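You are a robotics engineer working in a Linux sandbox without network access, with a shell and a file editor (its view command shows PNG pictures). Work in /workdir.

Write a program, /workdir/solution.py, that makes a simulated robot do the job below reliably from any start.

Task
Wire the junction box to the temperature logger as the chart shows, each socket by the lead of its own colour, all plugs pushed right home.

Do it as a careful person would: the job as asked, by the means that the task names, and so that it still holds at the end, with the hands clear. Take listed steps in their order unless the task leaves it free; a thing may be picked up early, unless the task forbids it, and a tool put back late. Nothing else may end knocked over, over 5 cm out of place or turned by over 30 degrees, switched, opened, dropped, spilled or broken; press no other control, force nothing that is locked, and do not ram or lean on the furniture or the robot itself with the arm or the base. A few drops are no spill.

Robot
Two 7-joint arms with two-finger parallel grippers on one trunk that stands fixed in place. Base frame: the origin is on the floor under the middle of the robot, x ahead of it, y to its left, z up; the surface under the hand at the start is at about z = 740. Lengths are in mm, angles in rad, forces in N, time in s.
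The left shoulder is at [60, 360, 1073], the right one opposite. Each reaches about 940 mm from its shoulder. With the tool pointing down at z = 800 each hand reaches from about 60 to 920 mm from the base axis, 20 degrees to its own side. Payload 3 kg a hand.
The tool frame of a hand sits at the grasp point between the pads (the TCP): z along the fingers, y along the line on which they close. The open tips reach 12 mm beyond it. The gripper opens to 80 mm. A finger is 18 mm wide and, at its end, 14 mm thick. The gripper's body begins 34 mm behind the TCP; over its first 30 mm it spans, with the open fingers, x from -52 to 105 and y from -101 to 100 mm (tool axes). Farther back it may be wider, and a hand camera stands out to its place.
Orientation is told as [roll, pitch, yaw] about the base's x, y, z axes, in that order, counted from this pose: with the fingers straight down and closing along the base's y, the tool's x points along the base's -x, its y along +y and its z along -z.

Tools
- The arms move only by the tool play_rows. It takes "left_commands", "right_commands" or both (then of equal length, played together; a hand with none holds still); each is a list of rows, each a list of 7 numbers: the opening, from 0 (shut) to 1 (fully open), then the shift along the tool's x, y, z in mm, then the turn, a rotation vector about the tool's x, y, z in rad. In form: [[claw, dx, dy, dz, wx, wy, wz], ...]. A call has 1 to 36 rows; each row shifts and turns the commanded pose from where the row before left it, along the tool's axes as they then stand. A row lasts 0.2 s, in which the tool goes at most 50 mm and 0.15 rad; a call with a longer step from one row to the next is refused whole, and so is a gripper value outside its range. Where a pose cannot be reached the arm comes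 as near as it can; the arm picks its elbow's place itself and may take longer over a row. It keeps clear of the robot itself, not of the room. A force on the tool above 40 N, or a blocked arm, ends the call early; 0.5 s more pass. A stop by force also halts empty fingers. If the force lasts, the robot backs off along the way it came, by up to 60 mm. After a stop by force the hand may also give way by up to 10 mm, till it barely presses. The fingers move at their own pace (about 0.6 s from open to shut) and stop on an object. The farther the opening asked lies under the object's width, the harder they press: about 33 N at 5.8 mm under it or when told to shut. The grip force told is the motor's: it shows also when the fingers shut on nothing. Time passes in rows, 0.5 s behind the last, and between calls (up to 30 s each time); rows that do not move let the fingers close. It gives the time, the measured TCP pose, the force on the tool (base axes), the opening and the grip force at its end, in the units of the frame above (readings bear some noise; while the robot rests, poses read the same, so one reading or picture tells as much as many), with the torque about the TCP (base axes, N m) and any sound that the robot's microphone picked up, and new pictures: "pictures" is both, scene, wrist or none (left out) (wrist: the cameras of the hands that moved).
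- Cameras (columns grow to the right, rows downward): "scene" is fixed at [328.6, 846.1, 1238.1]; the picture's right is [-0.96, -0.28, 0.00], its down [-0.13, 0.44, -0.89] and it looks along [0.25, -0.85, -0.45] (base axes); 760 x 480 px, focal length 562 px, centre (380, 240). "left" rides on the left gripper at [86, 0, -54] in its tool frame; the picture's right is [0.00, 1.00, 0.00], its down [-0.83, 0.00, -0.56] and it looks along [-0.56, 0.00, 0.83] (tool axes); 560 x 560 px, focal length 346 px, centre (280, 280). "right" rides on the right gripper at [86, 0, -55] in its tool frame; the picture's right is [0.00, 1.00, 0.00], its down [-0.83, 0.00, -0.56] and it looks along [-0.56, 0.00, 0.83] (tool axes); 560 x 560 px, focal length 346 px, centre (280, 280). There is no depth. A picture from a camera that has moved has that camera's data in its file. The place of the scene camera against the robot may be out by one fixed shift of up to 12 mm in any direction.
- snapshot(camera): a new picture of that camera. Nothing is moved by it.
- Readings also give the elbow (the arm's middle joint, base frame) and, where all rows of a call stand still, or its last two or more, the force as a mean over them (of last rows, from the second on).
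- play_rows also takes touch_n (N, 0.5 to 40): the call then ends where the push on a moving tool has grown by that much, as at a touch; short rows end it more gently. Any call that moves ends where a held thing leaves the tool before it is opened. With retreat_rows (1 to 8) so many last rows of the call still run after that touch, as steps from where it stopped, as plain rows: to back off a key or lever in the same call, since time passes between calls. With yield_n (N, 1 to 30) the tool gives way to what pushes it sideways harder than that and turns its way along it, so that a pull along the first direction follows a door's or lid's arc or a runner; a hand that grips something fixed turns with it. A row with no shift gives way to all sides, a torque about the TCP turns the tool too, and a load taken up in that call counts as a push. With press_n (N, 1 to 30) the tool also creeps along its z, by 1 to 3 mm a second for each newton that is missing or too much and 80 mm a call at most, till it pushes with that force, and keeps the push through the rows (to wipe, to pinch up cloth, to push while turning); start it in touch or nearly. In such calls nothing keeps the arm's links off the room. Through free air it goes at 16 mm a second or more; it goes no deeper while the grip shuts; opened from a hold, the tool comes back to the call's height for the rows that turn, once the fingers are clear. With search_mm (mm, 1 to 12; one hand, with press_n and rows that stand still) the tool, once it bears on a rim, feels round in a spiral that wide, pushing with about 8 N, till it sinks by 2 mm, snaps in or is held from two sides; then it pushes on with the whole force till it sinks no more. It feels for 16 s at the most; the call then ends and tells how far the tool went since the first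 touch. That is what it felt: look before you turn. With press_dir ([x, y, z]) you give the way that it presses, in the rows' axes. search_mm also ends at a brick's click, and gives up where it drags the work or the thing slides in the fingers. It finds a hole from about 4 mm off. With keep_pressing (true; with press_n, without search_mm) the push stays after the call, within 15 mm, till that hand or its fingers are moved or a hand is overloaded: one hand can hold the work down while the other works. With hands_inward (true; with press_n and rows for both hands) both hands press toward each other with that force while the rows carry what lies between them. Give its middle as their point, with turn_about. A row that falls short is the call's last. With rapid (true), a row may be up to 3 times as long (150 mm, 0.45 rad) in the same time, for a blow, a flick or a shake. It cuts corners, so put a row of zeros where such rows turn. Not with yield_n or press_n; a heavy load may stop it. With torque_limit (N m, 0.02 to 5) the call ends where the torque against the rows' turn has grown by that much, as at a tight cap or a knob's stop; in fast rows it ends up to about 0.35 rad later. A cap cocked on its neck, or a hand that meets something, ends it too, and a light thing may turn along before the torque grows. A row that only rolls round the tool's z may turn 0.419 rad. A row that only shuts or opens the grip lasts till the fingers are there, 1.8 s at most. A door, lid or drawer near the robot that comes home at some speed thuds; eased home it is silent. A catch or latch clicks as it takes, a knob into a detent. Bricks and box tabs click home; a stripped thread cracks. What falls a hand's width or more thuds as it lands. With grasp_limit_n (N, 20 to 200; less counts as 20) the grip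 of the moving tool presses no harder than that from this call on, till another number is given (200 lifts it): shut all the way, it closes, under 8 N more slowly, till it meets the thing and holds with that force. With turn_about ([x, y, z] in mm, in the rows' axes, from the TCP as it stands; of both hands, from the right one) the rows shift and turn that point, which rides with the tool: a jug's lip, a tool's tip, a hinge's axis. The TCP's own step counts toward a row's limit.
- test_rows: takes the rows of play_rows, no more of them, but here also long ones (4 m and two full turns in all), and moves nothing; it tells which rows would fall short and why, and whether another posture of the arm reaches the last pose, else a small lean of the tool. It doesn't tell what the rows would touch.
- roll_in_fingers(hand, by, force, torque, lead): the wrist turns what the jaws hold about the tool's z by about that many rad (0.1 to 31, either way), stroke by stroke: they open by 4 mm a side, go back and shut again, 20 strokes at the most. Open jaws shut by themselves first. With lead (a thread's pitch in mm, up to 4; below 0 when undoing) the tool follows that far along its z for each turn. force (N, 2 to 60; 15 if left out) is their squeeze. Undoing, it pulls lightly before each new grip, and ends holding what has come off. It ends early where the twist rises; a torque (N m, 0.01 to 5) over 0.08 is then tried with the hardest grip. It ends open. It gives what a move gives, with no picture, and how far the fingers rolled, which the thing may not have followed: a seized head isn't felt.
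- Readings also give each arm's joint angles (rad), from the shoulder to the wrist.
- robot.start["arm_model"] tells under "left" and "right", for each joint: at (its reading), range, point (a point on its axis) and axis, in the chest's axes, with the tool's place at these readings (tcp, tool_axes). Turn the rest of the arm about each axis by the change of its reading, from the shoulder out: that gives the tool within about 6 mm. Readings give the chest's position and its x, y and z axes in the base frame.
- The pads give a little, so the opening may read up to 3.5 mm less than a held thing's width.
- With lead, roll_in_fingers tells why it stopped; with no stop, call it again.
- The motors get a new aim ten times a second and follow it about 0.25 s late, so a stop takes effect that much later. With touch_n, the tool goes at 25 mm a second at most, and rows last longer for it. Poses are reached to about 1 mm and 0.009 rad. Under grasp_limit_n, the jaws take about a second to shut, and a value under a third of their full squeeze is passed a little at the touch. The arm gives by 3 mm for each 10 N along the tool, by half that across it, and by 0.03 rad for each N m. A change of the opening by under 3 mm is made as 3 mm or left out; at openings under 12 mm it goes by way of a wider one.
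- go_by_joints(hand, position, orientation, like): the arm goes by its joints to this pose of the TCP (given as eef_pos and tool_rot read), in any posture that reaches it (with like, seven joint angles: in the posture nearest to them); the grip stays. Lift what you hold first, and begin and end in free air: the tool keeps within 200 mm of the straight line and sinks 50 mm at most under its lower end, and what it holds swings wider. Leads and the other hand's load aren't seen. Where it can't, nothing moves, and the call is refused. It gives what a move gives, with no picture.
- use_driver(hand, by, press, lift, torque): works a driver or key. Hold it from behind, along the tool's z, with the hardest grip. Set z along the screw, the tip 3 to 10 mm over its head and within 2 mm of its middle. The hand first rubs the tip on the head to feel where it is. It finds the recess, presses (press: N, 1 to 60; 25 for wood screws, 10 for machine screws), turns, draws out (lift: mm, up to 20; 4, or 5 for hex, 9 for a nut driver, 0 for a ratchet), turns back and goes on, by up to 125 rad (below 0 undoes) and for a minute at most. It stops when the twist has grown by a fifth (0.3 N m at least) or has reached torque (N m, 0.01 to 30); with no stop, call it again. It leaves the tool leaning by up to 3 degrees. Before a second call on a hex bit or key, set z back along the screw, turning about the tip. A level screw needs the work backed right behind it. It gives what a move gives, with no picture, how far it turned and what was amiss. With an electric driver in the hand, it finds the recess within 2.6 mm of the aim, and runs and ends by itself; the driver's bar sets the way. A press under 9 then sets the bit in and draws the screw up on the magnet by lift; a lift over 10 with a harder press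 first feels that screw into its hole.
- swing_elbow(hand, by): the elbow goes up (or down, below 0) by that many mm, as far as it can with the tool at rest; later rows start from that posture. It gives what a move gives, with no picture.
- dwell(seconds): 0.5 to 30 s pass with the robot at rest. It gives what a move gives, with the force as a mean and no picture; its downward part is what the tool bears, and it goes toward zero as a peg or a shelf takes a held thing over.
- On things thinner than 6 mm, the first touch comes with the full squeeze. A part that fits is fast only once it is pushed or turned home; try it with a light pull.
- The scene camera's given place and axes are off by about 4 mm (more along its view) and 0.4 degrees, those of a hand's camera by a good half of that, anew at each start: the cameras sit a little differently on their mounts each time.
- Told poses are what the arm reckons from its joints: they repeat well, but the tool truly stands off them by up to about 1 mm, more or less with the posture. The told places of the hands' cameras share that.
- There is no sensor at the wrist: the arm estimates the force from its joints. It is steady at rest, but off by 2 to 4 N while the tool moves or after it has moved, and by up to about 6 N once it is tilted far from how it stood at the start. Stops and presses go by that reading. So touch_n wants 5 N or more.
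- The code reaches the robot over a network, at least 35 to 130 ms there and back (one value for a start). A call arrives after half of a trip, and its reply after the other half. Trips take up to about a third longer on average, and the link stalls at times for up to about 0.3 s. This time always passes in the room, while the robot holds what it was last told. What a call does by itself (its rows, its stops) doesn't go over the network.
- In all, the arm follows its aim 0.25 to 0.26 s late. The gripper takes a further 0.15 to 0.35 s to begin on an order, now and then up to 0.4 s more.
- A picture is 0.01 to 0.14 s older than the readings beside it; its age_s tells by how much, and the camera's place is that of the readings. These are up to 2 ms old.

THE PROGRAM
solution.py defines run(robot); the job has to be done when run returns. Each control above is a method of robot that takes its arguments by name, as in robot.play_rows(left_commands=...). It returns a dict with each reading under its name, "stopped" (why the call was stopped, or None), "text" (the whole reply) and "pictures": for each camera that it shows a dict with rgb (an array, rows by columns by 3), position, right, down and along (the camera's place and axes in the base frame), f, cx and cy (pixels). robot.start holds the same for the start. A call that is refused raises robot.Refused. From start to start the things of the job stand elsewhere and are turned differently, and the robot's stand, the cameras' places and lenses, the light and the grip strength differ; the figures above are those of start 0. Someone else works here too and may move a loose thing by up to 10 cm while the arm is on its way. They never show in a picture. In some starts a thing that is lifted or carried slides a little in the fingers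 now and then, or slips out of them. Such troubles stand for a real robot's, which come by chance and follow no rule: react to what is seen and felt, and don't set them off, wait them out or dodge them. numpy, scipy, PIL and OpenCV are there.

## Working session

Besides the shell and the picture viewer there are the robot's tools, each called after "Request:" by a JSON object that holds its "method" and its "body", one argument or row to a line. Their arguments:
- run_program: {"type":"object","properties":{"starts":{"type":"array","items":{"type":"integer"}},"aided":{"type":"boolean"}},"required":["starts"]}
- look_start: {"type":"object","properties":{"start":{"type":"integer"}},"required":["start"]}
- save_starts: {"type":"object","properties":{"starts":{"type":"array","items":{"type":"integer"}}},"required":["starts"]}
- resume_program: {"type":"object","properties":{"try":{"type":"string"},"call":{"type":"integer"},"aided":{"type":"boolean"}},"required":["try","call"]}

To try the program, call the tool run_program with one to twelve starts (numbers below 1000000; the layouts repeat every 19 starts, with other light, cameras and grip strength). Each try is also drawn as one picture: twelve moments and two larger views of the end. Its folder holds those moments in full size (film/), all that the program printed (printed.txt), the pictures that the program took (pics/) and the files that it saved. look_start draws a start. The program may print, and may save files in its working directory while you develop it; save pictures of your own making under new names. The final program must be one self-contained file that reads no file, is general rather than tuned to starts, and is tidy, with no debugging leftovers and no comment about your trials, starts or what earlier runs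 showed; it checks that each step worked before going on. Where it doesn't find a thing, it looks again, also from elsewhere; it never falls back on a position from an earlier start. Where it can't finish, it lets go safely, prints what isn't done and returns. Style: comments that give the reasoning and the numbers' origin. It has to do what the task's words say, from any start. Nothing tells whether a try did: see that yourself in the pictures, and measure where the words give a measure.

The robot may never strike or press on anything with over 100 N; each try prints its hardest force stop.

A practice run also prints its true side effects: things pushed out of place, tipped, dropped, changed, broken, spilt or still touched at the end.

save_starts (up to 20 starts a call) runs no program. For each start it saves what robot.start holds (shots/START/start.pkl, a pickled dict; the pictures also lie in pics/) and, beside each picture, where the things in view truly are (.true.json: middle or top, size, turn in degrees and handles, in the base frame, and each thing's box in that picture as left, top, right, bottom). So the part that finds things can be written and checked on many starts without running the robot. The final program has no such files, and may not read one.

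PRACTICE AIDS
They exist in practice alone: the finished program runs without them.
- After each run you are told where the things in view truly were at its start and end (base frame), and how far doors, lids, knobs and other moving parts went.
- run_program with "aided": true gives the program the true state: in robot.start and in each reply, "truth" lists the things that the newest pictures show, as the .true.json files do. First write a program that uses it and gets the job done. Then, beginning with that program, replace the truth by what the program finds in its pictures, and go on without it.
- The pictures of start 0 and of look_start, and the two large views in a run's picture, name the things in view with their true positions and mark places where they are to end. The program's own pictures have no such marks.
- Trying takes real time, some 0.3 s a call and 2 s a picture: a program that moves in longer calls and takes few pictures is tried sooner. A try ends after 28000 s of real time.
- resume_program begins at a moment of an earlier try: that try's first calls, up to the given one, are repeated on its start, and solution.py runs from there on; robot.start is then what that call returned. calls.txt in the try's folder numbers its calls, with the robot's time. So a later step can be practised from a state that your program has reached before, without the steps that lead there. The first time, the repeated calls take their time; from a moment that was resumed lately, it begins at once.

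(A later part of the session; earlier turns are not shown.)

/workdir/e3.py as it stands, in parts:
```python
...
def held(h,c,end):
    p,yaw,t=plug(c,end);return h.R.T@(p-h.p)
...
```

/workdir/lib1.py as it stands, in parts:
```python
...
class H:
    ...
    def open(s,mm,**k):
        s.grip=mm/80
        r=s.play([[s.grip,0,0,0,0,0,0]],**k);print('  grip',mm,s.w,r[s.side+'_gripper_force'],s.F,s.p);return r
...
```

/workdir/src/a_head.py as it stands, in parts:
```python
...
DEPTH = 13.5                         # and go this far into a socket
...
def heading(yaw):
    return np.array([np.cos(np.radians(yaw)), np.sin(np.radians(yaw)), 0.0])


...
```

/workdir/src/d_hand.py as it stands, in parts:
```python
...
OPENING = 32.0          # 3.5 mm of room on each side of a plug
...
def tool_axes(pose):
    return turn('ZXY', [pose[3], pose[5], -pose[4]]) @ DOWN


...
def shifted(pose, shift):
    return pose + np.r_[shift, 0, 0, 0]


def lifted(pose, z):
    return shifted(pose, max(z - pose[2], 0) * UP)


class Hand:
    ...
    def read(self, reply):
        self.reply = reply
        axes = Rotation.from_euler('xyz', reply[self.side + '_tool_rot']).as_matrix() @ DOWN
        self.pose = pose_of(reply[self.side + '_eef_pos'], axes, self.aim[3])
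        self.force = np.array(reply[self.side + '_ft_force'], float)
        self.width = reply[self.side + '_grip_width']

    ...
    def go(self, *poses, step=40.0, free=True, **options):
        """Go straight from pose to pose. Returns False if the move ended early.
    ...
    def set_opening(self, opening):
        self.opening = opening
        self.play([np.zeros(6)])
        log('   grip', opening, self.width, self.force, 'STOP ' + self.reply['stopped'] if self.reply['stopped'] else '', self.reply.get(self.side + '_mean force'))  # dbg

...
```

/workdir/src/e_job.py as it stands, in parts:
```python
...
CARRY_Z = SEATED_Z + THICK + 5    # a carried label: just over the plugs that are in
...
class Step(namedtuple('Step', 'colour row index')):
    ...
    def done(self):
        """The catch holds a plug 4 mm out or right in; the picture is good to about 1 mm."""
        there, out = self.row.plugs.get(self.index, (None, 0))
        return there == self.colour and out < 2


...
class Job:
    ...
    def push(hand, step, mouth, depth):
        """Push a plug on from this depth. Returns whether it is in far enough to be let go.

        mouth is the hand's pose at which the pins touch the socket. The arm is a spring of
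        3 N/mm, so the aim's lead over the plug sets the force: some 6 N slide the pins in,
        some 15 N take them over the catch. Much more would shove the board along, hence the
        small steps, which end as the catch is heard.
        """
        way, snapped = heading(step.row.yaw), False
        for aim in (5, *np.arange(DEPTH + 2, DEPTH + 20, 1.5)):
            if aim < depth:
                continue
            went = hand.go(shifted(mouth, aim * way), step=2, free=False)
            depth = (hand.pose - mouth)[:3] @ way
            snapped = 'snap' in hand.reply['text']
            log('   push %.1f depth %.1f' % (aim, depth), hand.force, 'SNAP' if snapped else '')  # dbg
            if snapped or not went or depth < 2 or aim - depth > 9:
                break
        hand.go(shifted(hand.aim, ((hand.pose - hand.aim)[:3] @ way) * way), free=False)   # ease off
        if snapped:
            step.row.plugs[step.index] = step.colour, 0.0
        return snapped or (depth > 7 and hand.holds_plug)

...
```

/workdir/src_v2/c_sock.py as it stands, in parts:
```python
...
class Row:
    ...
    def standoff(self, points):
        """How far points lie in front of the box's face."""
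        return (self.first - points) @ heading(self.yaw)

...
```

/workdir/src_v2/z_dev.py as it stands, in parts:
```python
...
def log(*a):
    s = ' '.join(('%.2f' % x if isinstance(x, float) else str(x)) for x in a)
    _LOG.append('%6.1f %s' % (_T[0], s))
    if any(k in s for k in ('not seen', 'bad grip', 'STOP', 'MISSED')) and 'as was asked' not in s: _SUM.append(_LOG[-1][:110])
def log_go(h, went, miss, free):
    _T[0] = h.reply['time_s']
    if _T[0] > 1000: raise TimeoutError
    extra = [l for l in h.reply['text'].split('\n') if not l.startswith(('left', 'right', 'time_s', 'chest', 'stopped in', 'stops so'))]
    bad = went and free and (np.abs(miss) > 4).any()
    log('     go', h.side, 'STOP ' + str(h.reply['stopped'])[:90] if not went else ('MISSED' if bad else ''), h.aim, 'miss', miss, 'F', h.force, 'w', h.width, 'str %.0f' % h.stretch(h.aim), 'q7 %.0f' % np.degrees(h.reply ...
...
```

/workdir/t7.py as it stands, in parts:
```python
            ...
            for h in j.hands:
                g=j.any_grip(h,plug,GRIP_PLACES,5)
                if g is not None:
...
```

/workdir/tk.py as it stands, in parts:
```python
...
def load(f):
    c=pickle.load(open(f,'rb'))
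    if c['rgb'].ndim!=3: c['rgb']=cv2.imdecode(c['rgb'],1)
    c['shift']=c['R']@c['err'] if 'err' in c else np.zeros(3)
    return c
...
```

```bash
cd /workdir && python3 - <<'EOF'
import json,glob,collections
fs=sorted(glob.glob('/workdir/shots/*/pics/*.true.json')+glob.glob('/workdir/shots/*/*.true.json'))
print(len(fs)); print(open(fs[0]).read()[:600])
z=collections.Counter()
for f in fs:
    d=json.load(open(f))
    things=d if isinstance(d,list) else d.get('things',d)
    for t in things:
        k=[k for k in t if 'middle' in k or 'top' in k]
        if 'box' in t.get('name','') or 'logger' in t.get('name',''):
            z[(t['name'],round(t[k[0]][2]))]+=1
print(z, sorted(int(p.split('/')[-1]) for p in glob.glob('/workdir/shots/*')))
EOF
sed -i 's/g=j.any_grip(h,plug,GRIP_PLACES,5)/g=j.any_grip(h,plug,0,GRIP_PLACES,5)/' t7.py; python3 t7.py 2>&1 | cut -c1-210 | head -40
```

```text
57
{"time_s": 0.0, "things": [{"name": "green probe lead", "centre": [576.0, 34.0, 753.0], "corners": [[578.0, 309.0, 756.0], [575.0, -241.0, 756.0], [575.0, -241.0, 756.0], [578.0, 309.0, 756.0]], "top_z": 756.0, "box": [0, 144, 308, 157]}, {"name": "green probe plug", "centre": [578.0, 337.0, 756.0], "size": [25.0, 13.0, 58.0], "yaw": 0.0, "tilt": 90, "foot_top_z": [750.0, 763.0], "box": [308, 140, 369, 169]}, {"name": "green probe plug", "centre": [575.0, -269.0, 756.0], "size": [25.0, 13.0, 58.0], "yaw": 180.0, "tilt": 90, "foot_top_z": [750.0, 763.0]}, {"name": "pink probe lead", "centre": [
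start 9 [(array([708.99, 387.19, 775.  ]), 0.23631467844730025), (array([707.19,  31.53, 775.  ]), -0.07752159247225165)] 10
  pink logg 0 [('left', 0), ('right', 0)] direct [] right [-90.47   0.     8.5 ] -> (array([-102.  ,   14.14]), 0) 0.7s 
  pink junc 1 [('left', 0)] direct [] left [89.85  0.   -8.5 ] -> (array([-138.  ,  -54.41]), 0) 0.6s 
  black junc 4 [('left', 0), ('right', 14)] direct [] left [90.01  0.   -5.75] -> (array([-102.  ,   -2.41]), 0) 0.6s 
  black logg 5 [('right', 0)] direct [] left [-89.95   0.     5.75] -> (array([-94.  , 122.14]), 0) 0.6s right [-89.95   0.     5.75] -> (array([-94.  , 122.14]), 0) 1.2s 
  green logg 1 [('right', 0), ('left', 0)] direct [('right', 0)] 
  green junc 0 [('left', 0)] direct [('left', 0)] 
  purple junc 3 [('left', 0)] direct [('left', 0)] 
  purple logg 2 [('right', 0), ('left', 0)] direct [('right', 0), ('left', 0)] 
  orange logg 3 [('right', 0), ('left', 14)] direct [('right', 0), ('left', 14)] 
  orange junc 2 [('left', 0)] direct [('left', 0)] 
start 8 [(array([804.82, 484.35, 775.  ]), -0.25497030918198504), (array([808.12, 130.53, 775.  ]), 0.014399612729107503)] 10
  pink logg 0 [('left', 0)] direct [] right [-90.17   0.     8.25] -> (array([-142.  ,  -14.03]), 0) 0.7s 
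  pink junc 1 [('left', 0)] direct [] left [90.26  0.   -8.5 ] -> (array([-138.  ,  -57.55]), 0) 0.6s 
  black junc 4 [('left', 0)] direct [] left [89.9   0.   -5.75] -> (array([-102.  ,   -1.55]), 0) 0.6s 
  black logg 5 [('right', 0)] direct [] left [-89.85   0.     5.75] -> (array([-98.  , 117.97]), 0) 0.6s right [-89.85   0.     5.75] -> (array([-98.  , 117.97]), 0) 1.2s 
  green logg 1 [('left', 6)] direct [] left [-90.11  12.     0.  ] -> (array([-102.  ,   -2.03]), 0) 0.6s right [-90.11   0.     0.  ] -> (array([-102.  ,   -2.03]), 0) 1.0s 
  green junc 0 [('left', 0)] direct [('left', 0)] 
  purple junc 3 [('left', 0)] direct [('left', 0)] 
  purple logg 2 [('left', 14), ('right', 14)] direct [('left', 14), ('right', 14)] 
  orange logg 3 [('right', 12), ('left', 14)] direct [('right', 12), ('left', 14)] 
  orange junc 2 [('left', 0)] direct [('left', 0)] 
start 6 [(array([809.85, 384.81, 775.  ]), 0.3382612174914783), (array([808.8 ,  30.91, 775.  ]), 0.03718486160984469)] 10
  pink logg 0 [('left', 12), ('right', 14)] direct [] right [-90.24   0.     8.5 ] -> (array([-102.  ,    5.94]), 0) 0.6s 
  pink junc 1 [('left', 0)] direct [] left [90.04  0.   -8.5 ] -> (array([-142.  ,  -54.59]), 0) 0.5s 
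  black junc 4 [('left', 0)] direct [] left [88.98  0.   -5.75] -> (array([-102.  ,   -2.59]), 0) 0.5s 
  black logg 5 [('right', 0)] direct [] right [-89.75   0.     5.75] -> (array([-98.  , 117.94]), 0) 0.5s 
  green logg 1 [('right', 14), ('left', 14)] direct [('right', 14)] 
  green junc 0 [('left', 0)] direct [('left', 0)] 
  purple junc 3 [('left', 0)] direct [('left', 0)] 
  purple logg 2 [('right', 6)] direct [('right', 6)] 
  orange logg 3 [('right', 0)] direct [('right', 0)] 
  orange junc 2 [('left', 0)] direct [('left', 0)] 
start 1 [(array([805.86, 363.84, 775.  ]), -0.20221740971611268), (array([806.05,   8.54, 775.  ]), -0.5026523080073417)] 10
  pink logg 0 [('left', 14), ('right', 14)] direct [] right [-90.89   0.     8.25] -> (array([-102.  ,    2.88]), -1) 0.6s 
  pink junc 1 [('left', 0)] direct [] left [90.52  0.   -8.5 ] -> (array([-142.  ,  -53.65]), 0) 0.5s 
  black junc 4 [('left', 0)] direct [] left [89.35  0.   -5.75] -> (array([-102.  ,   -1.65]), 0) 0.5s 
  black logg 5 [('right', 0)] direct [] right [-90.18   0.     5.75] -> (array([-94.  , 118.88]), -1) 0.6s 
  green logg 1 [('right', 10)] direct [('right', 10)] 
  green junc 0 [('left', 0)] direct [('left', 0)] Traceback (most recent call last):
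  File "<stdin>", line 11, in <module>
IndexError: list index out of range
```

```bash
cd /workdir && python3 - <<'EOF'
import json,glob,collections
fs=sorted(glob.glob('/workdir/shots/*/pics/*.true.json')+glob.glob('/workdir/shots/*/*.true.json'))
z=collections.Counter();pos=collections.defaultdict(dict)
for f in fs:
    for t in json.load(open(f))['things']:
        z[(t['name'] if 'probe' not in t['name'] or 'board' in t['name'] else t['name'].split()[-1],round(t['centre'][2]))]+=1
        if 'junction' in t['name'] or 'logger' in t['name']: pos[int(f.split('/')[3])][t['name'][:4]]=(t['centre'][:2],t['yaw'])
print(z)
for k in sorted(pos): print(k,pos[k])
EOF
```

```text
Counter({('plug', 756): 570, ('lead', 753): 285, ('temperature logger', 779): 27, ('junction box', 779): 24, ('probe lead kit board', 753): 6})
0 {'junc': ([741.0, 265.0], -90.0)}
2 {'temp': ([745.0, -138.0], -89.0)}
3 {'temp': ([743.0, -115.0], -90.0)}
4 {'temp': ([802.0, -58.0], -90.0)}
5 {'temp': ([748.0, -114.0], -89.0)}
6 {'junc': ([852.0, 275.0], -90.0)}
7 {'junc': ([802.0, 275.0], -90.0)}
9 {'junc': ([752.0, 275.0], -90.0)}
10 {'junc': ([802.0, 275.0], -90.0)}
11 {'temp': ([852.0, -7.0], -90.0)}
12 {'junc': ([752.0, 275.0], -90.0)}
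13 {'junc': ([752.0, 275.0], -90.0)}
14 {'temp': ([752.0, -107.0], -90.0)}
15 {'temp': ([752.0, -107.0], -90.0)}
16 {'junc': ([752.0, 275.0], -90.0)}
17 {'temp': ([752.0, -107.0], -90.0)}
18 {'temp': ([752.0, -107.0], -90.0)}
```

Request:
{"method": "run_program", "body": {
  "starts": [20,25,27,28,31,32,33,34]
}}

```text
start 20: the program ran to its end; ended at 456 s after 271 calls; force stops 0; side effects: none; picture: runs/015_start20/film.png
truly, at the start (base frame, mm): green probe lead middle [682.0, 24.0, 753.0]; green probe plug middle [683.0, 326.0, 756.0], turned 0.0 degrees; green probe plug middle [681.0, -279.0, 756.0], turned 180.0 degrees; pink probe lead middle [757.0, 23.0, 753.0]; pink probe plug middle [759.0, 326.0, 756.0], turned 0.0 degrees; pink probe plug middle [757.0, -280.0, 756.0], turned 180.0 degrees; orange probe lead middle [605.0, 24.0, 753.0]; orange probe plug middle [607.0, 327.0, 756.0], turned 0.0 degrees; orange probe plug middle [605.0, -279.0, 756.0], turned 180.0 degrees; purple probe lead middle [644.0, 88.0, 753.0]; purple probe plug middle [645.0, 391.0, 756.0], turned 0.0 degrees; purple probe plug middle [643.0, -215.0, 756.0], turned 180.0 degrees; black probe lead middle [720.0, 87.0, 753.0]; black probe plug middle [721.0, 390.0, 756.0], turned 0.0 degrees; black probe plug middle [719.0, -216.0, 756.0], turned 180.0 degrees; junction box middle [847.0, 255.0, 779.0], turned -90.0 degrees
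truly, at the end (base frame, mm): green probe lead middle [679.0, 141.0, 759.0]; green probe plug middle [788.0, 365.0, 776.0], turned -90.0 degrees; green probe plug middle [786.0, -45.0, 776.0], turned -90.0 degrees; pink probe lead middle [693.0, 117.0, 761.0]; pink probe plug middle [788.0, 310.0, 776.0], turned -90.0 degrees; pink probe plug middle [787.0, 10.0, 776.0], turned -90.0 degrees; orange probe lead middle [664.0, 48.0, 759.0]; orange probe plug middle [787.0, 255.0, 776.0], turned -90.0 degrees; orange probe plug middle [785.0, -155.0, 776.0], turned -91.0 degrees; purple probe lead middle [642.0, 56.0, 760.0]; purple probe plug middle [787.0, 200.0, 776.0], turned -90.0 degrees; purple probe plug middle [786.0, -100.0, 776.0], turned -90.0 degrees; black probe lead middle [728.0, -36.0, 759.0]; black probe plug middle [787.0, 145.0, 776.0], turned -90.0 degrees; black probe plug middle [785.0, -265.0, 776.0], turned -90.0 degrees
All ten plugs are home.
t 455.7 pics 63 connect 14 aside 4 tries 10 snaps 10

start 25: the program ran to its end; ended at 470 s after 271 calls; force stops 0; side effects: none; picture: runs/015_start25/film.png
truly, at the start (base frame, mm): green probe lead middle [688.0, 43.0, 753.0]; green probe plug middle [688.0, 346.0, 756.0], turned 0.0 degrees; green probe plug middle [688.0, -260.0, 756.0], turned -180.0 degrees; pink probe lead middle [763.0, 43.0, 753.0]; pink probe plug middle [764.0, 346.0, 756.0], turned 0.0 degrees; pink probe plug middle [764.0, -260.0, 756.0], turned -180.0 degrees; orange probe lead middle [611.0, 43.0, 753.0]; orange probe plug middle [612.0, 346.0, 756.0], turned 0.0 degrees; orange probe plug middle [612.0, -260.0, 756.0], turned -180.0 degrees; purple probe lead middle [650.0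, 107.0, 753.0]; purple probe plug middle [650.0, 410.0, 756.0], turned 0.0 degrees; purple probe plug middle [650.0, -196.0, 756.0], turned -180.0 degrees; black probe lead middle [726.0, 107.0, 753.0]; black probe plug middle [726.0, 410.0, 756.0], turned 0.0 degrees; black probe plug middle [726.0, -196.0, 756.0], turned -180.0 degrees; temperature logger middle [852.0, -107.0, 779.0], turned -90.0 degrees
truly, at the end (base frame, mm): green probe lead middle [684.0, 166.0, 759.0]; green probe plug middle [793.0, 385.0, 776.0], turned -90.0 degrees; green probe plug middle [793.0, -25.0, 776.0], turned -90.0 degrees; pink probe lead middle [686.0, 150.0, 760.0]; pink probe plug middle [793.0, 330.0, 776.0], turned -90.0 degrees; pink probe plug middle [793.0, 30.0, 776.0], turned -90.0 degrees; orange probe lead middle [670.0, 67.0, 759.0]; orange probe plug middle [792.0, 275.0, 776.0], turned -90.0 degrees; orange probe plug middle [793.0, -135.0, 776.0], turned -90.0 degrees; purple probe lead middle [648.0, 77.0, 760.0]; purple probe plug middle [793.0, 220.0, 776.0], turned -90.0 degrees; purple probe plug middle [793.0, -80.0, 776.0], turned -90.0 degrees; black probe lead middle [715.0, -21.0, 758.0]; black probe plug middle [793.0, 165.0, 776.0], turned -90.0 degrees; black probe plug middle [793.0, -245.0, 776.0], turned -90.0 degrees
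All ten plugs are home.
t 469.9 pics 63 connect 14 aside 4 tries 10 snaps 10

start 27: the program ran to its end; ended at 492 s after 280 calls; force stops 0; side effects: none; picture: runs/015_start27/film.png
truly, at the start (base frame, mm): green probe lead middle [688.0, 143.0, 753.0]; green probe plug middle [688.0, 446.0, 756.0], turned 0.0 degrees; green probe plug middle [688.0, -160.0, 756.0], turned -180.0 degrees; pink probe lead middle [763.0, 143.0, 753.0]; pink probe plug middle [764.0, 446.0, 756.0], turned 0.0 degrees; pink probe plug middle [764.0, -160.0, 756.0], turned -180.0 degrees; orange probe lead middle [611.0, 143.0, 753.0]; orange probe plug middle [612.0, 446.0, 756.0], turned 0.0 degrees; orange probe plug middle [612.0, -160.0, 756.0], turned -180.0 degrees; purple probe lead middle [650.0, 207.0, 753.0]; purple probe plug middle [650.0, 510.0, 756.0], turned 0.0 degrees; purple probe plug middle [650.0, -96.0, 756.0], turned -180.0 degrees; black probe lead middle [726.0, 207.0, 753.0]; black probe plug middle [726.0, 510.0, 756.0], turned 0.0 degrees; black probe plug middle [726.0, -96.0, 756.0], turned -180.0 degrees; junction box middle [852.0, 375.0, 779.0], turned -90.0 degrees
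truly, at the end (base frame, mm): green probe lead middle [685.0, 261.0, 758.0]; green probe plug middle [793.0, 485.0, 776.0], turned -90.0 degrees; green probe plug middle [793.0, 75.0, 776.0], turned -90.0 degrees; pink probe lead middle [676.0, 261.0, 760.0]; pink probe plug middle [792.0, 430.0, 776.0], turned -90.0 degrees; pink probe plug middle [793.0, 130.0, 776.0], turned -90.0 degrees; orange probe lead middle [670.0, 169.0, 760.0]; orange probe plug middle [792.0, 376.0, 776.0], turned -90.0 degrees; orange probe plug middle [793.0, -34.0, 776.0], turned -91.0 degrees; purple probe lead middle [649.0, 177.0, 760.0]; purple probe plug middle [793.0, 320.0, 776.0], turned -90.0 degrees; purple probe plug middle [793.0, 20.0, 776.0], turned -90.0 degrees; black probe lead middle [697.0, 85.0, 760.0]; black probe plug middle [793.0, 266.0, 776.0], turned -90.0 degrees; black probe plug middle [793.0, -144.0, 776.0], turned -90.0 degrees; junction box middle [853.0, 375.0, 779.0], turned -90.0 degrees
All ten plugs are home.
t 491.6 pics 65 connect 15 aside 5 tries 10 snaps 10

start 28: the program ran to its end; ended at 468 s after 268 calls; force stops 0; side effects: none; picture: runs/015_start28/film.png
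truly, at the start (base frame, mm): green probe lead middle [588.0, 43.0, 753.0]; green probe plug middle [588.0, 346.0, 756.0], turned 0.0 degrees; green probe plug middle [588.0, -260.0, 756.0], turned -180.0 degrees; pink probe lead middle [663.0, 43.0, 753.0]; pink probe plug middle [664.0, 346.0, 756.0], turned 0.0 degrees; pink probe plug middle [664.0, -260.0, 756.0], turned -180.0 degrees; orange probe lead middle [511.0, 43.0, 753.0]; orange probe plug middle [512.0, 346.0, 756.0], turned 0.0 degrees; orange probe plug middle [512.0, -260.0, 756.0], turned -180.0 degrees; purple probe lead middle [550.0, 107.0, 753.0]; purple probe plug middle [550.0, 410.0, 756.0], turned 0.0 degrees; purple probe plug middle [550.0, -196.0, 756.0], turned -180.0 degrees; black probe lead middle [626.0, 107.0, 753.0]; black probe plug middle [626.0, 410.0, 756.0], turned 0.0 degrees; black probe plug middle [626.0, -196.0, 756.0], turned -180.0 degrees; junction box middle [752.0, 275.0, 779.0], turned -90.0 degrees
truly, at the end (base frame, mm): green probe lead middle [580.0, 171.0, 759.0]; green probe plug middle [693.0, 385.0, 776.0], turned -90.0 degrees; green probe plug middle [693.0, -25.0, 776.0], turned -90.0 degrees; pink probe lead middle [585.0, 145.0, 760.0]; pink probe plug middle [692.0, 330.0, 776.0], turned -90.0 degrees; pink probe plug middle [692.0, 30.0, 776.0], turned -90.0 degrees; orange probe lead middle [570.0, 69.0, 761.0]; orange probe plug middle [692.0, 275.0, 776.0], turned -90.0 degrees; orange probe plug middle [693.0, -135.0, 776.0], turned -90.0 degrees; purple probe lead middle [581.0, 102.0, 759.0]; purple probe plug middle [693.0, 220.0, 776.0], turned -90.0 degrees; purple probe plug middle [693.0, -80.0, 776.0], turned -90.0 degrees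; black probe lead middle [613.0, -21.0, 758.0]; black probe plug middle [693.0, 165.0, 776.0], turned -90.0 degrees; black probe plug middle [693.0, -245.0, 776.0], turned -90.0 degrees; junction box middle [753.0, 275.0, 779.0], turned -90.0 degrees
All ten plugs are home.
t 467.6 pics 63 connect 14 aside 4 tries 10 snaps 10

start 31: the program ran to its end; ended at 465 s after 274 calls; force stops 0; side effects: none; picture: runs/015_start31/film.png
truly, at the start (base frame, mm): green probe lead middle [588.0, 43.0, 753.0]; green probe plug middle [588.0, 346.0, 756.0], turned 0.0 degrees; green probe plug middle [588.0, -260.0, 756.0], turned -180.0 degrees; pink probe lead middle [663.0, 43.0, 753.0]; pink probe plug middle [664.0, 346.0, 756.0], turned 0.0 degrees; pink probe plug middle [664.0, -260.0, 756.0], turned -180.0 degrees; orange probe lead middle [511.0, 43.0, 753.0]; orange probe plug middle [512.0, 346.0, 756.0], turned 0.0 degrees; orange probe plug middle [512.0, -260.0, 756.0], turned -180.0 degrees; purple probe lead middle [550.0, 107.0, 753.0]; purple probe plug middle [550.0, 410.0, 756.0], turned 0.0 degrees; purple probe plug middle [550.0, -196.0, 756.0], turned -180.0 degrees; black probe lead middle [626.0, 107.0, 753.0]; black probe plug middle [626.0, 410.0, 756.0], turned 0.0 degrees; black probe plug middle [626.0, -196.0, 756.0], turned -180.0 degrees; gasket carton middle [890.0, 410.0, 1230.0], turned -90.0 degrees
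truly, at the end (base frame, mm): green probe lead middle [583.0, 165.0, 759.0]; green probe plug middle [693.0, 385.0, 776.0], turned -90.0 degrees; green probe plug middle [693.0, -25.0, 776.0], turned -90.0 degrees; pink probe lead middle [595.0, 137.0, 762.0]; pink probe plug middle [692.0, 330.0, 776.0], turned -90.0 degrees; pink probe plug middle [692.0, 30.0, 776.0], turned -90.0 degrees; orange probe lead middle [570.0, 68.0, 761.0]; orange probe plug middle [693.0, -135.0, 776.0], turned -90.0 degrees; purple probe lead middle [566.0, 100.0, 758.0]; purple probe plug middle [693.0, -80.0, 776.0], turned -90.0 degrees; black probe lead middle [636.0, -17.0, 759.0]; black probe plug middle [693.0, 165.0, 776.0], turned -90.0 degrees; black probe plug middle [693.0, -244.0, 776.0], turned -90.0 degrees; junction box middle [753.0, 275.0, 779.0], turned -90.0 degrees
All ten plugs are home.
t 465.4 pics 66 connect 14 aside 4 tries 10 snaps 10

start 32: the program ran to its end; ended at 450 s after 269 calls; force stops 0; side effects: none; picture: runs/015_start32/film.png
truly, at the start (base frame, mm): green probe lead middle [588.0, 43.0, 753.0]; green probe plug middle [588.0, 346.0, 756.0], turned 0.0 degrees; green probe plug middle [588.0, -260.0, 756.0], turned -180.0 degrees; pink probe lead middle [663.0, 43.0, 753.0]; pink probe plug middle [664.0, 346.0, 756.0], turned 0.0 degrees; pink probe plug middle [664.0, -260.0, 756.0], turned -180.0 degrees; orange probe lead middle [511.0, 43.0, 753.0]; orange probe plug middle [512.0, 346.0, 756.0], turned 0.0 degrees; orange probe plug middle [512.0, -260.0, 756.0], turned -180.0 degrees; purple probe lead middle [550.0, 107.0, 753.0]; purple probe plug middle [550.0, 410.0, 756.0], turned 0.0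 degrees; purple probe plug middle [550.0, -196.0, 756.0], turned -180.0 degrees; black probe lead middle [626.0, 107.0, 753.0]; black probe plug middle [626.0, 410.0, 756.0], turned 0.0 degrees; black probe plug middle [626.0, -196.0, 756.0], turned -180.0 degrees; junction box middle [752.0, 275.0, 779.0], turned -90.0 degrees
truly, at the end (base frame, mm): green probe lead middle [586.0, 163.0, 759.0]; green probe plug middle [692.0, 385.0, 776.0], turned -90.0 degrees; green probe plug middle [693.0, -24.0, 776.0], turned -90.0 degrees; pink probe lead middle [587.0, 145.0, 761.0]; pink probe plug middle [693.0, 330.0, 776.0], turned -90.0 degrees; pink probe plug middle [693.0, 30.0, 776.0], turned -90.0 degrees; orange probe lead middle [570.0, 69.0, 761.0]; orange probe plug middle [692.0, 275.0, 776.0], turned -90.0 degrees; orange probe plug middle [693.0, -134.0, 776.0], turned -90.0 degrees; purple probe lead middle [565.0, 102.0, 758.0]; purple probe plug middle [693.0, -80.0, 776.0], turned -90.0 degrees; black probe lead middle [617.0, -22.0, 758.0]; black probe plug middle [692.0, 165.0, 776.0], turned -90.0 degrees; black probe plug middle [692.0, -245.0, 776.0], turned -90.0 degrees; junction box middle [753.0, 275.0, 779.0], turned -90.0 degrees
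All ten plugs are home.
t 449.8 pics 63 connect 14 aside 4 tries 10 snaps 10

start 33: the program ran to its end; ended at 468 s after 268 calls; force stops 0; side effects: none; picture: runs/015_start33/film.png
truly, at the start (base frame, mm): green probe lead middle [588.0, 43.0, 753.0]; green probe plug middle [588.0, 346.0, 756.0], turned 0.0 degrees; green probe plug middle [588.0, -260.0, 756.0], turned -180.0 degrees; pink probe lead middle [663.0, 43.0, 753.0]; pink probe plug middle [664.0, 346.0, 756.0], turned 0.0 degrees; pink probe plug middle [664.0, -260.0, 756.0], turned -180.0 degrees; orange probe lead middle [511.0, 43.0, 753.0]; orange probe plug middle [512.0, 346.0, 756.0], turned 0.0 degrees; orange probe plug middle [512.0, -260.0, 756.0], turned -180.0 degrees; purple probe lead middle [550.0, 107.0, 753.0]; purple probe plug middle [550.0, 410.0, 756.0], turned 0.0 degrees; purple probe plug middle [550.0, -196.0, 756.0], turned -180.0 degrees; black probe lead middle [626.0, 107.0, 753.0]; black probe plug middle [626.0, 410.0, 756.0], turned 0.0 degrees; black probe plug middle [626.0, -196.0, 756.0], turned -180.0 degrees; junction box middle [752.0, 275.0, 779.0], turned -90.0 degrees
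truly, at the end (base frame, mm): green probe lead middle [581.0, 166.0, 759.0]; green probe plug middle [692.0, 385.0, 776.0], turned -90.0 degrees; green probe plug middle [692.0, -25.0, 776.0], turned -90.0 degrees; pink probe lead middle [598.0, 135.0, 762.0]; pink probe plug middle [693.0, 330.0, 776.0], turned -90.0 degrees; pink probe plug middle [693.0, 30.0, 776.0], turned -90.0 degrees; orange probe lead middle [570.0, 68.0, 761.0]; orange probe plug middle [693.0, 275.0, 776.0], turned -90.0 degrees; orange probe plug middle [693.0, -134.0, 776.0], turned -90.0 degrees; purple probe lead middle [566.0, 111.0, 759.0]; purple probe plug middle [693.0, 220.0, 776.0], turned -90.0 degrees; purple probe plug middle [693.0, -80.0, 776.0], turned -90.0 degrees; black probe lead middle [637.0, -10.0, 759.0]; black probe plug middle [692.0, 165.0, 776.0], turned -90.0 degrees; black probe plug middle [692.0, -244.0, 776.0], turned -90.0 degrees; junction box middle [753.0, 275.0, 779.0], turned -90.0 degrees
All ten plugs are home.
t 468.4 pics 63 connect 14 aside 4 tries 10 snaps 10

start 34: the program ran to its end; ended at 473 s after 269 calls; force stops 0; side effects: none; picture: runs/015_start34/film.png
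truly, at the start (base frame, mm): green probe lead middle [588.0, 43.0, 753.0]; green probe plug middle [588.0, 346.0, 756.0], turned 0.0 degrees; green probe plug middle [588.0, -260.0, 756.0], turned -180.0 degrees; pink probe lead middle [663.0, 43.0, 753.0]; pink probe plug middle [664.0, 346.0, 756.0], turned 0.0 degrees; pink probe plug middle [664.0, -260.0, 756.0], turned -180.0 degrees; orange probe lead middle [511.0, 43.0, 753.0]; orange probe plug middle [512.0, 346.0, 756.0], turned 0.0 degrees; orange probe plug middle [512.0, -260.0, 756.0], turned -180.0 degrees; purple probe lead middle [550.0, 107.0, 753.0]; purple probe plug middle [550.0, 410.0, 756.0], turned 0.0 degrees; purple probe plug middle [550.0, -196.0, 756.0], turned -180.0 degrees; black probe lead middle [626.0, 107.0, 753.0]; black probe plug middle [626.0, 410.0, 756.0], turned 0.0 degrees; black probe plug middle [626.0, -196.0, 756.0], turned -180.0 degrees; junction box middle [752.0, 275.0, 779.0], turned -90.0 degrees
truly, at the end (base frame, mm): green probe lead middle [584.0, 156.0, 761.0]; green probe plug middle [693.0, 385.0, 776.0], turned -90.0 degrees; green probe plug middle [692.0, -25.0, 776.0], turned -90.0 degrees; pink probe lead middle [583.0, 157.0, 759.0]; pink probe plug middle [692.0, 330.0, 776.0], turned -91.0 degrees; pink probe plug middle [692.0, 30.0, 776.0], turned -90.0 degrees; orange probe lead middle [570.0, 68.0, 761.0]; orange probe plug middle [691.0, 275.0, 776.0], turned -90.0 degrees; orange probe plug middle [692.0, -135.0, 776.0], turned -90.0 degrees; purple probe lead middle [571.0, 108.0, 759.0]; purple probe plug middle [693.0, 220.0, 776.0], turned -90.0 degrees; purple probe plug middle [692.0, -80.0, 776.0], turned -90.0 degrees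; black probe lead middle [603.0, -18.0, 758.0]; black probe plug middle [693.0, 165.0, 776.0], turned -90.0 degrees; black probe plug middle [692.0, -245.0, 776.0], turned -90.0 degrees; junction box middle [753.0, 275.0, 779.0], turned -90.0 degrees
All ten plugs are home.
t 472.6 pics 63 connect 14 aside 4 tries 10 snaps 10
```

```bash
cd /workdir && python3 pushes.py 'runs/015*'; for s in 34 32 28; do echo start $s; grep -E "== connect|push [0-9]" runs/015_start$s/log.txt | awk '/connect/{printf "\n%s %s:",$4,$5} /push/{printf " | %s d=%s F=%s%s",$3,$5,$6$7,($NF=="SNAP"?" S":"")}' | grep "|" | cut -c1-200; grep "row " runs/015_start$s/log.txt | tail -2 | cut -c1-220; done; grep -h "grip 0" runs/015*/log.txt | awk '{print $NF}' | tr -d ']' | sort -n | awk '{a[NR]=$1} END{print NR,a[1],a[int(NR/2)],a[NR-3],a[NR]}'
```

```text
left 50 blocked 0 F [-5.44  0.36  1.3 ] [1.59 1.4  1.47] miss3 [-0.13  0.09 -0.27] [0.41 0.42 0.36] miss5 [-1.23 -0.05 -0.02] [0.58 0.26 0.31]
   dheld [-0.06 -0.02 -0.  ] [0.36 0.22 0.33] dsock [ 0.41 -0.01 -0.22] [0.47 0.25 0.32] sock z 774.4856000000001 0.4816353807601774
right 30 blocked 0 F [-5.65 -0.55  1.9 ] [1.54 1.22 1.23] miss3 [-0.25 -0.02 -0.21] [0.44 0.32 0.43] miss5 [-1.56  0.14  0.1 ] [0.65 0.2  0.33]
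   dheld [-0.05  0.01 -0.17] [0.21 0.22 0.29] dsock [ 0.64 -0.02 -0.17] [0.46 0.17 0.33] sock z 774.887 0.5399268468968684
start 34
pink logger: | 5.0 d=4.9 F=[-5.3-3.9 | 15.5 d=12.5 F=[-9.8-0.4 S
pink junction: | 5.0 d=3.3 F=[-7.8-1.1 | 15.5 d=12.8 F=[-12.5-1.2 S
black junction: | 5.0 d=3.8 F=[-5.-0.1 | 15.5 d=12.8 F=[-8.40.1 | 17.0 d=14.5 F=[-8.2-1.7 S
black logger: | 5.0 d=3.3 F=[-6.20.3 | 15.5 d=12.7 F=[-7.81.1 S
green logger: | 5.0 d=3.8 F=[-5.-0.2 | 15.5 d=13.3 F=[-7.21.1 S
green junction: | 5.0 d=3.5 F=[-7.3-0.6 | 15.5 d=13.4 F=[-7.2-0.7 S
purple junction: | 5.0 d=5.2 F=[-2.9-0.6 | 15.5 d=12.9 F=[-10.1.8 S
purple logger: | 5.0 d=2.7 F=[-5.60.4 | 15.5 d=12.2 F=[-8.2-1.3 S
orange logger: | 5.0 d=3.1 F=[-5.10.1 | 15.5 d=12.7 F=[-8.10.6 S
orange junction: | 5.0 d=3.7 F=[-5.7-0.6 | 15.5 d=12.5 F=[-9.3-0.9 S
 461.8   row junction box [706.41 384.83 775.  ] -0.03 {0: ('green', -0.1), 1: ('pink', 0.2), 2: ('orange', 1.3), 3: ('purple', -0.0), 4: ('black', -0.1)}
 466.9   row logger [706.63  30.02 775.  ] -0.02 {0: ('pink', 0.1), 1: ('green', -0.0), 2: ('purple', 0.2), 3: ('orange', -0.0), 5: ('black', 0.8)}
start 32
pink logger: | 5.0 d=3.7 F=[-5.8-0.4 | 15.5 d=13.6 F=[-8.11.1 S
pink junction: | 5.0 d=3.9 F=[-4.11. | 15.5 d=13.7 F=[-7.20. S
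black junction: | 5.0 d=3.1 F=[-4.51.6 | 15.5 d=12.9 F=[-8.21.6 S
black logger: | 5.0 d=3.1 F=[-6.60.1 | 15.5 d=11.5 F=[-15.5-0.3 | 17.0 d=14.8 F=[-9.4-0.4 S
green logger: | 5.0 d=3.5 F=[-5.6-0.5 | 15.5 d=12.7 F=[-8.5-1.9 S
green junction: | 5.0 d=3.4 F=[-5.8-1.3 | 15.5 d=12.7 F=[-7.0.8 S
purple junction: | 5.0 d=2.9 F=[-4.20.9 | 15.5 d=12.7 F=[-8.31.3 S
purple logger: | 5.0 d=5.0 F=[-0.92.1 | 15.5 d=12.3 F=[-10.9-1. S
orange logger: | 5.0 d=3.4 F=[-4.11. | 15.5 d=13.2 F=[-9.1-0.4 S
orange junction: | 5.0 d=3.8 F=[-4.30.6 | 15.5 d=12.5 F=[-6.71.1 S
 439.3   row junction box [708.18 386.53 775.  ] 0.21 {0: ('green', 0.0), 1: ('pink', -0.1), 2: ('orange', 0.8), 3: ('purple', -0.2), 4: ('black', 0.2)}
 444.1   row logger [708.28  31.45 775.  ] 0.18 {0: ('pink', 0.1), 1: ('green', 0.0), 2: ('purple', -0.1), 3: ('orange', 0.0), 5: ('black', 0.4)}
start 28
pink logger: | 5.0 d=3.4 F=[-4.1-0.2 | 15.5 d=12.9 F=[-8.71.2 S
pink junction: | 5.0 d=3.3 F=[-4.6-0.4 | 15.5 d=13.1 F=[-5.70.3 S
black junction: | 5.0 d=4.4 F=[-3.-0.1 | 15.5 d=12.7 F=[-10.61.5 S
black logger: | 5.0 d=3.3 F=[-4.21.3 | 15.5 d=13.4 F=[-8.9-1.3 S
green logger: | 5.0 d=3.2 F=[-5.4-0.9 | 15.5 d=12.8 F=[-8.8-0.9 S
green junction: | 5.0 d=3.8 F=[-6.20.8 | 15.5 d=13.3 F=[-9.32.1 S
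purple junction: | 5.0 d=4.7 F=[-3.32.4 | 15.5 d=12.2 F=[-8.80.5 S
purple logger: | 5.0 d=3.1 F=[-7.7-0.7 | 15.5 d=12.1 F=[-12.2-1.8 S
orange logger: | 5.0 d=3.0 F=[-7.50.1 | 15.5 d=12.5 F=[-9.5-0.8 S
orange junction: | 5.0 d=3.4 F=[-4.11. | 15.5 d=12.7 F=[-6.40.1 S
 457.0   row junction box [707.28 383.84 775.  ] 0.29 {0: ('green', -0.2), 1: ('pink', 0.3), 2: ('orange', 0.7), 3: ('purple', -0.1), 4: ('black', -0.0)}
 461.8   row logger [707.37  29.46 775.  ] 0.34 {0: ('pink', 0.7), 1: ('green', -0.2), 2: ('purple', -0.1), 3: ('orange', -0.0), 5: ('black', 0.1)}
113 -1.94 0.6 3.08 4.09
```

View /workdir/runs/015_start31/film.png

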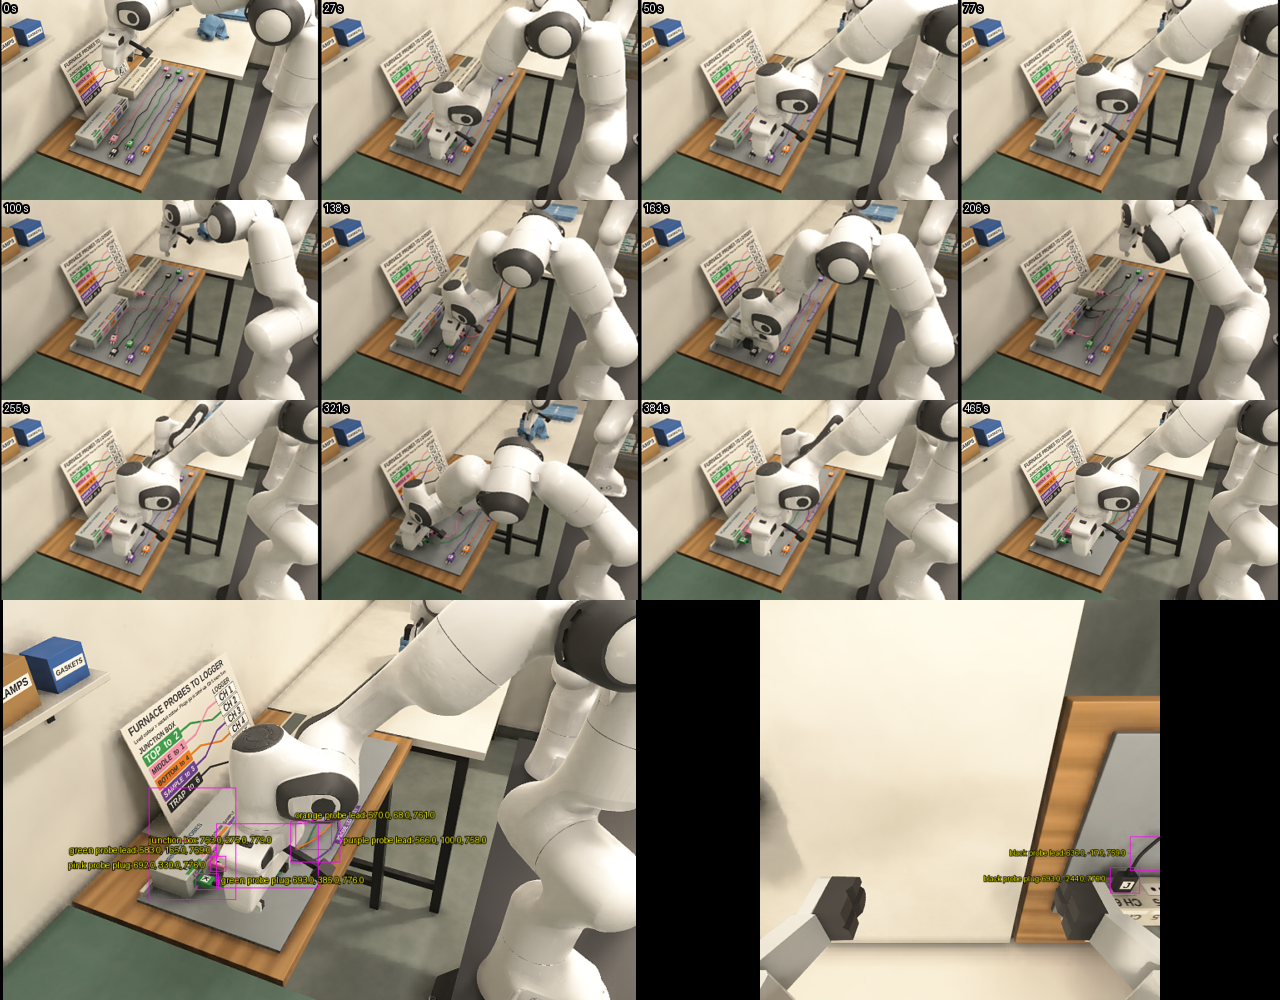

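```bash
cd /workdir && python3 - <<'EOF'
def sub(path, old, new):
    s=open(path).read(); assert s.count(old)==1,(path,old,s.count(old)); open(path,'w').write(s.replace(old,new))
sub('src/e_job.py', '''            if snapped or not went or depth < 2 or aim - depth > 9:
                break
        hand.go(shifted(hand.aim, ((hand.pose - hand.aim)[:3] @ way) * way), free=False)   # ease off
        if snapped:
            step.row.plugs[step.index] = step.colour, 0.0
''', '''            # Under 2 the pins stand on the rim; well beyond the socket's depth something slides.
            if snapped or not went or not 2 < depth < DEPTH + 5 or aim - depth > 9:
                break
        if snapped:
            # The catch takes up to 2 mm short of the stop. About 16 N bring the plug right up.
            hand.go(shifted(mouth, (depth + 5.5) * way), step=2, free=False)
            log('   home +%.1f' % ((hand.pose - mouth)[:3] @ way - depth), hand.force)  # dbg
            step.row.plugs[step.index] = step.colour, 0.0
        hand.go(shifted(hand.aim, ((hand.pose - hand.aim)[:3] @ way) * way), free=False)   # ease off
''')
sub('src/e_job.py', '''        """The catch holds a plug 4 mm out or right in; the picture is good to about 1 mm."""
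        there, out = self.row.plugs.get(self.index, (None, 0))
        return there == self.colour and out < 2
''', '''        """Whether the right plug is in and up against the box. A picture tells that to about 0.5 mm."""
        there, out = self.row.plugs.get(self.index, (None, 0))
        return there == self.colour and out < 1.5
''')
EOF
cat > faults.py <<'EOF'


import random as _random
_R = _random.Random(0)
_run2 = run
def run(robot):
    _R.seed(int(robot.start['pictures']['left']['rgb'].sum()))
    _run2(robot)
    print('faults:', '; '.join(l.strip() for l in _LOG if 'FAULT' in l))
_carry = Job.carry
_left = {'drop': 4, 'short': 2, 'belief': 1}
def _faulty_carry(hand, held, row, pose):
    if _left['drop'] and _R.random() < 0.3:
        _left['drop'] -= 1
        height = CARRY_Z - (tool_axes(pose) @ held.place)[2]
        start = lifted(hand.aim, height)
        away = shifted(start, -max(50 - row.standoff(start[:3]), 0) * heading(row.yaw))
        f = _R.uniform(0.2, 1)
        hand.go(start, away, away + f * (lifted(pose, height) - away), step=15)
        log('FAULT drop at %.2f' % f)
        hand.set_opening(OPENING); hand.set_opening(0)
        return False
    return _carry(hand, held, row, pose)
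Job.carry = staticmethod(_faulty_carry)
_push = Job.push
def _faulty_push(hand, step, mouth, depth):
    if depth == 0 and _left['short'] and _R.random() < 0.25:
        _left['short'] -= 1
        way = heading(step.row.yaw); a = _R.uniform(10, 14)
        hand.go(shifted(mouth, a * way), step=2, free=False)
        depth = (hand.pose - mouth)[:3] @ way
        log('FAULT short %.1f' % depth)
        hand.go(shifted(hand.aim, ((hand.pose - hand.aim)[:3] @ way) * way), free=False)
        return depth > 5
    return _push(hand, step, mouth, depth)
Job.push = staticmethod(_faulty_push)
_advance = Job.advance
def _faulty_advance(self, step, tried):
    if _left['belief'] and _R.random() < 0.12:
        _left['belief'] -= 1
        d = np.array([_R.uniform(-50, 0), _R.choice((-1, 1)) * _R.uniform(40, 90), 0])
        log('FAULT belief %.0f %.0f' % tuple(d[:2]))
        for row in self.rows: row.first = row.first + d
        self.loose = [p._replace(place=p.place + d) for p in self.loose]
    return _advance(self, step, tried)
Job.advance = _faulty_advance
EOF
sed -i 's/if _T\[0\] > 1000/if _T[0] > 1400/' src/z_dev.py; python3 build.py faults.py
```

```text
1310 lines
```

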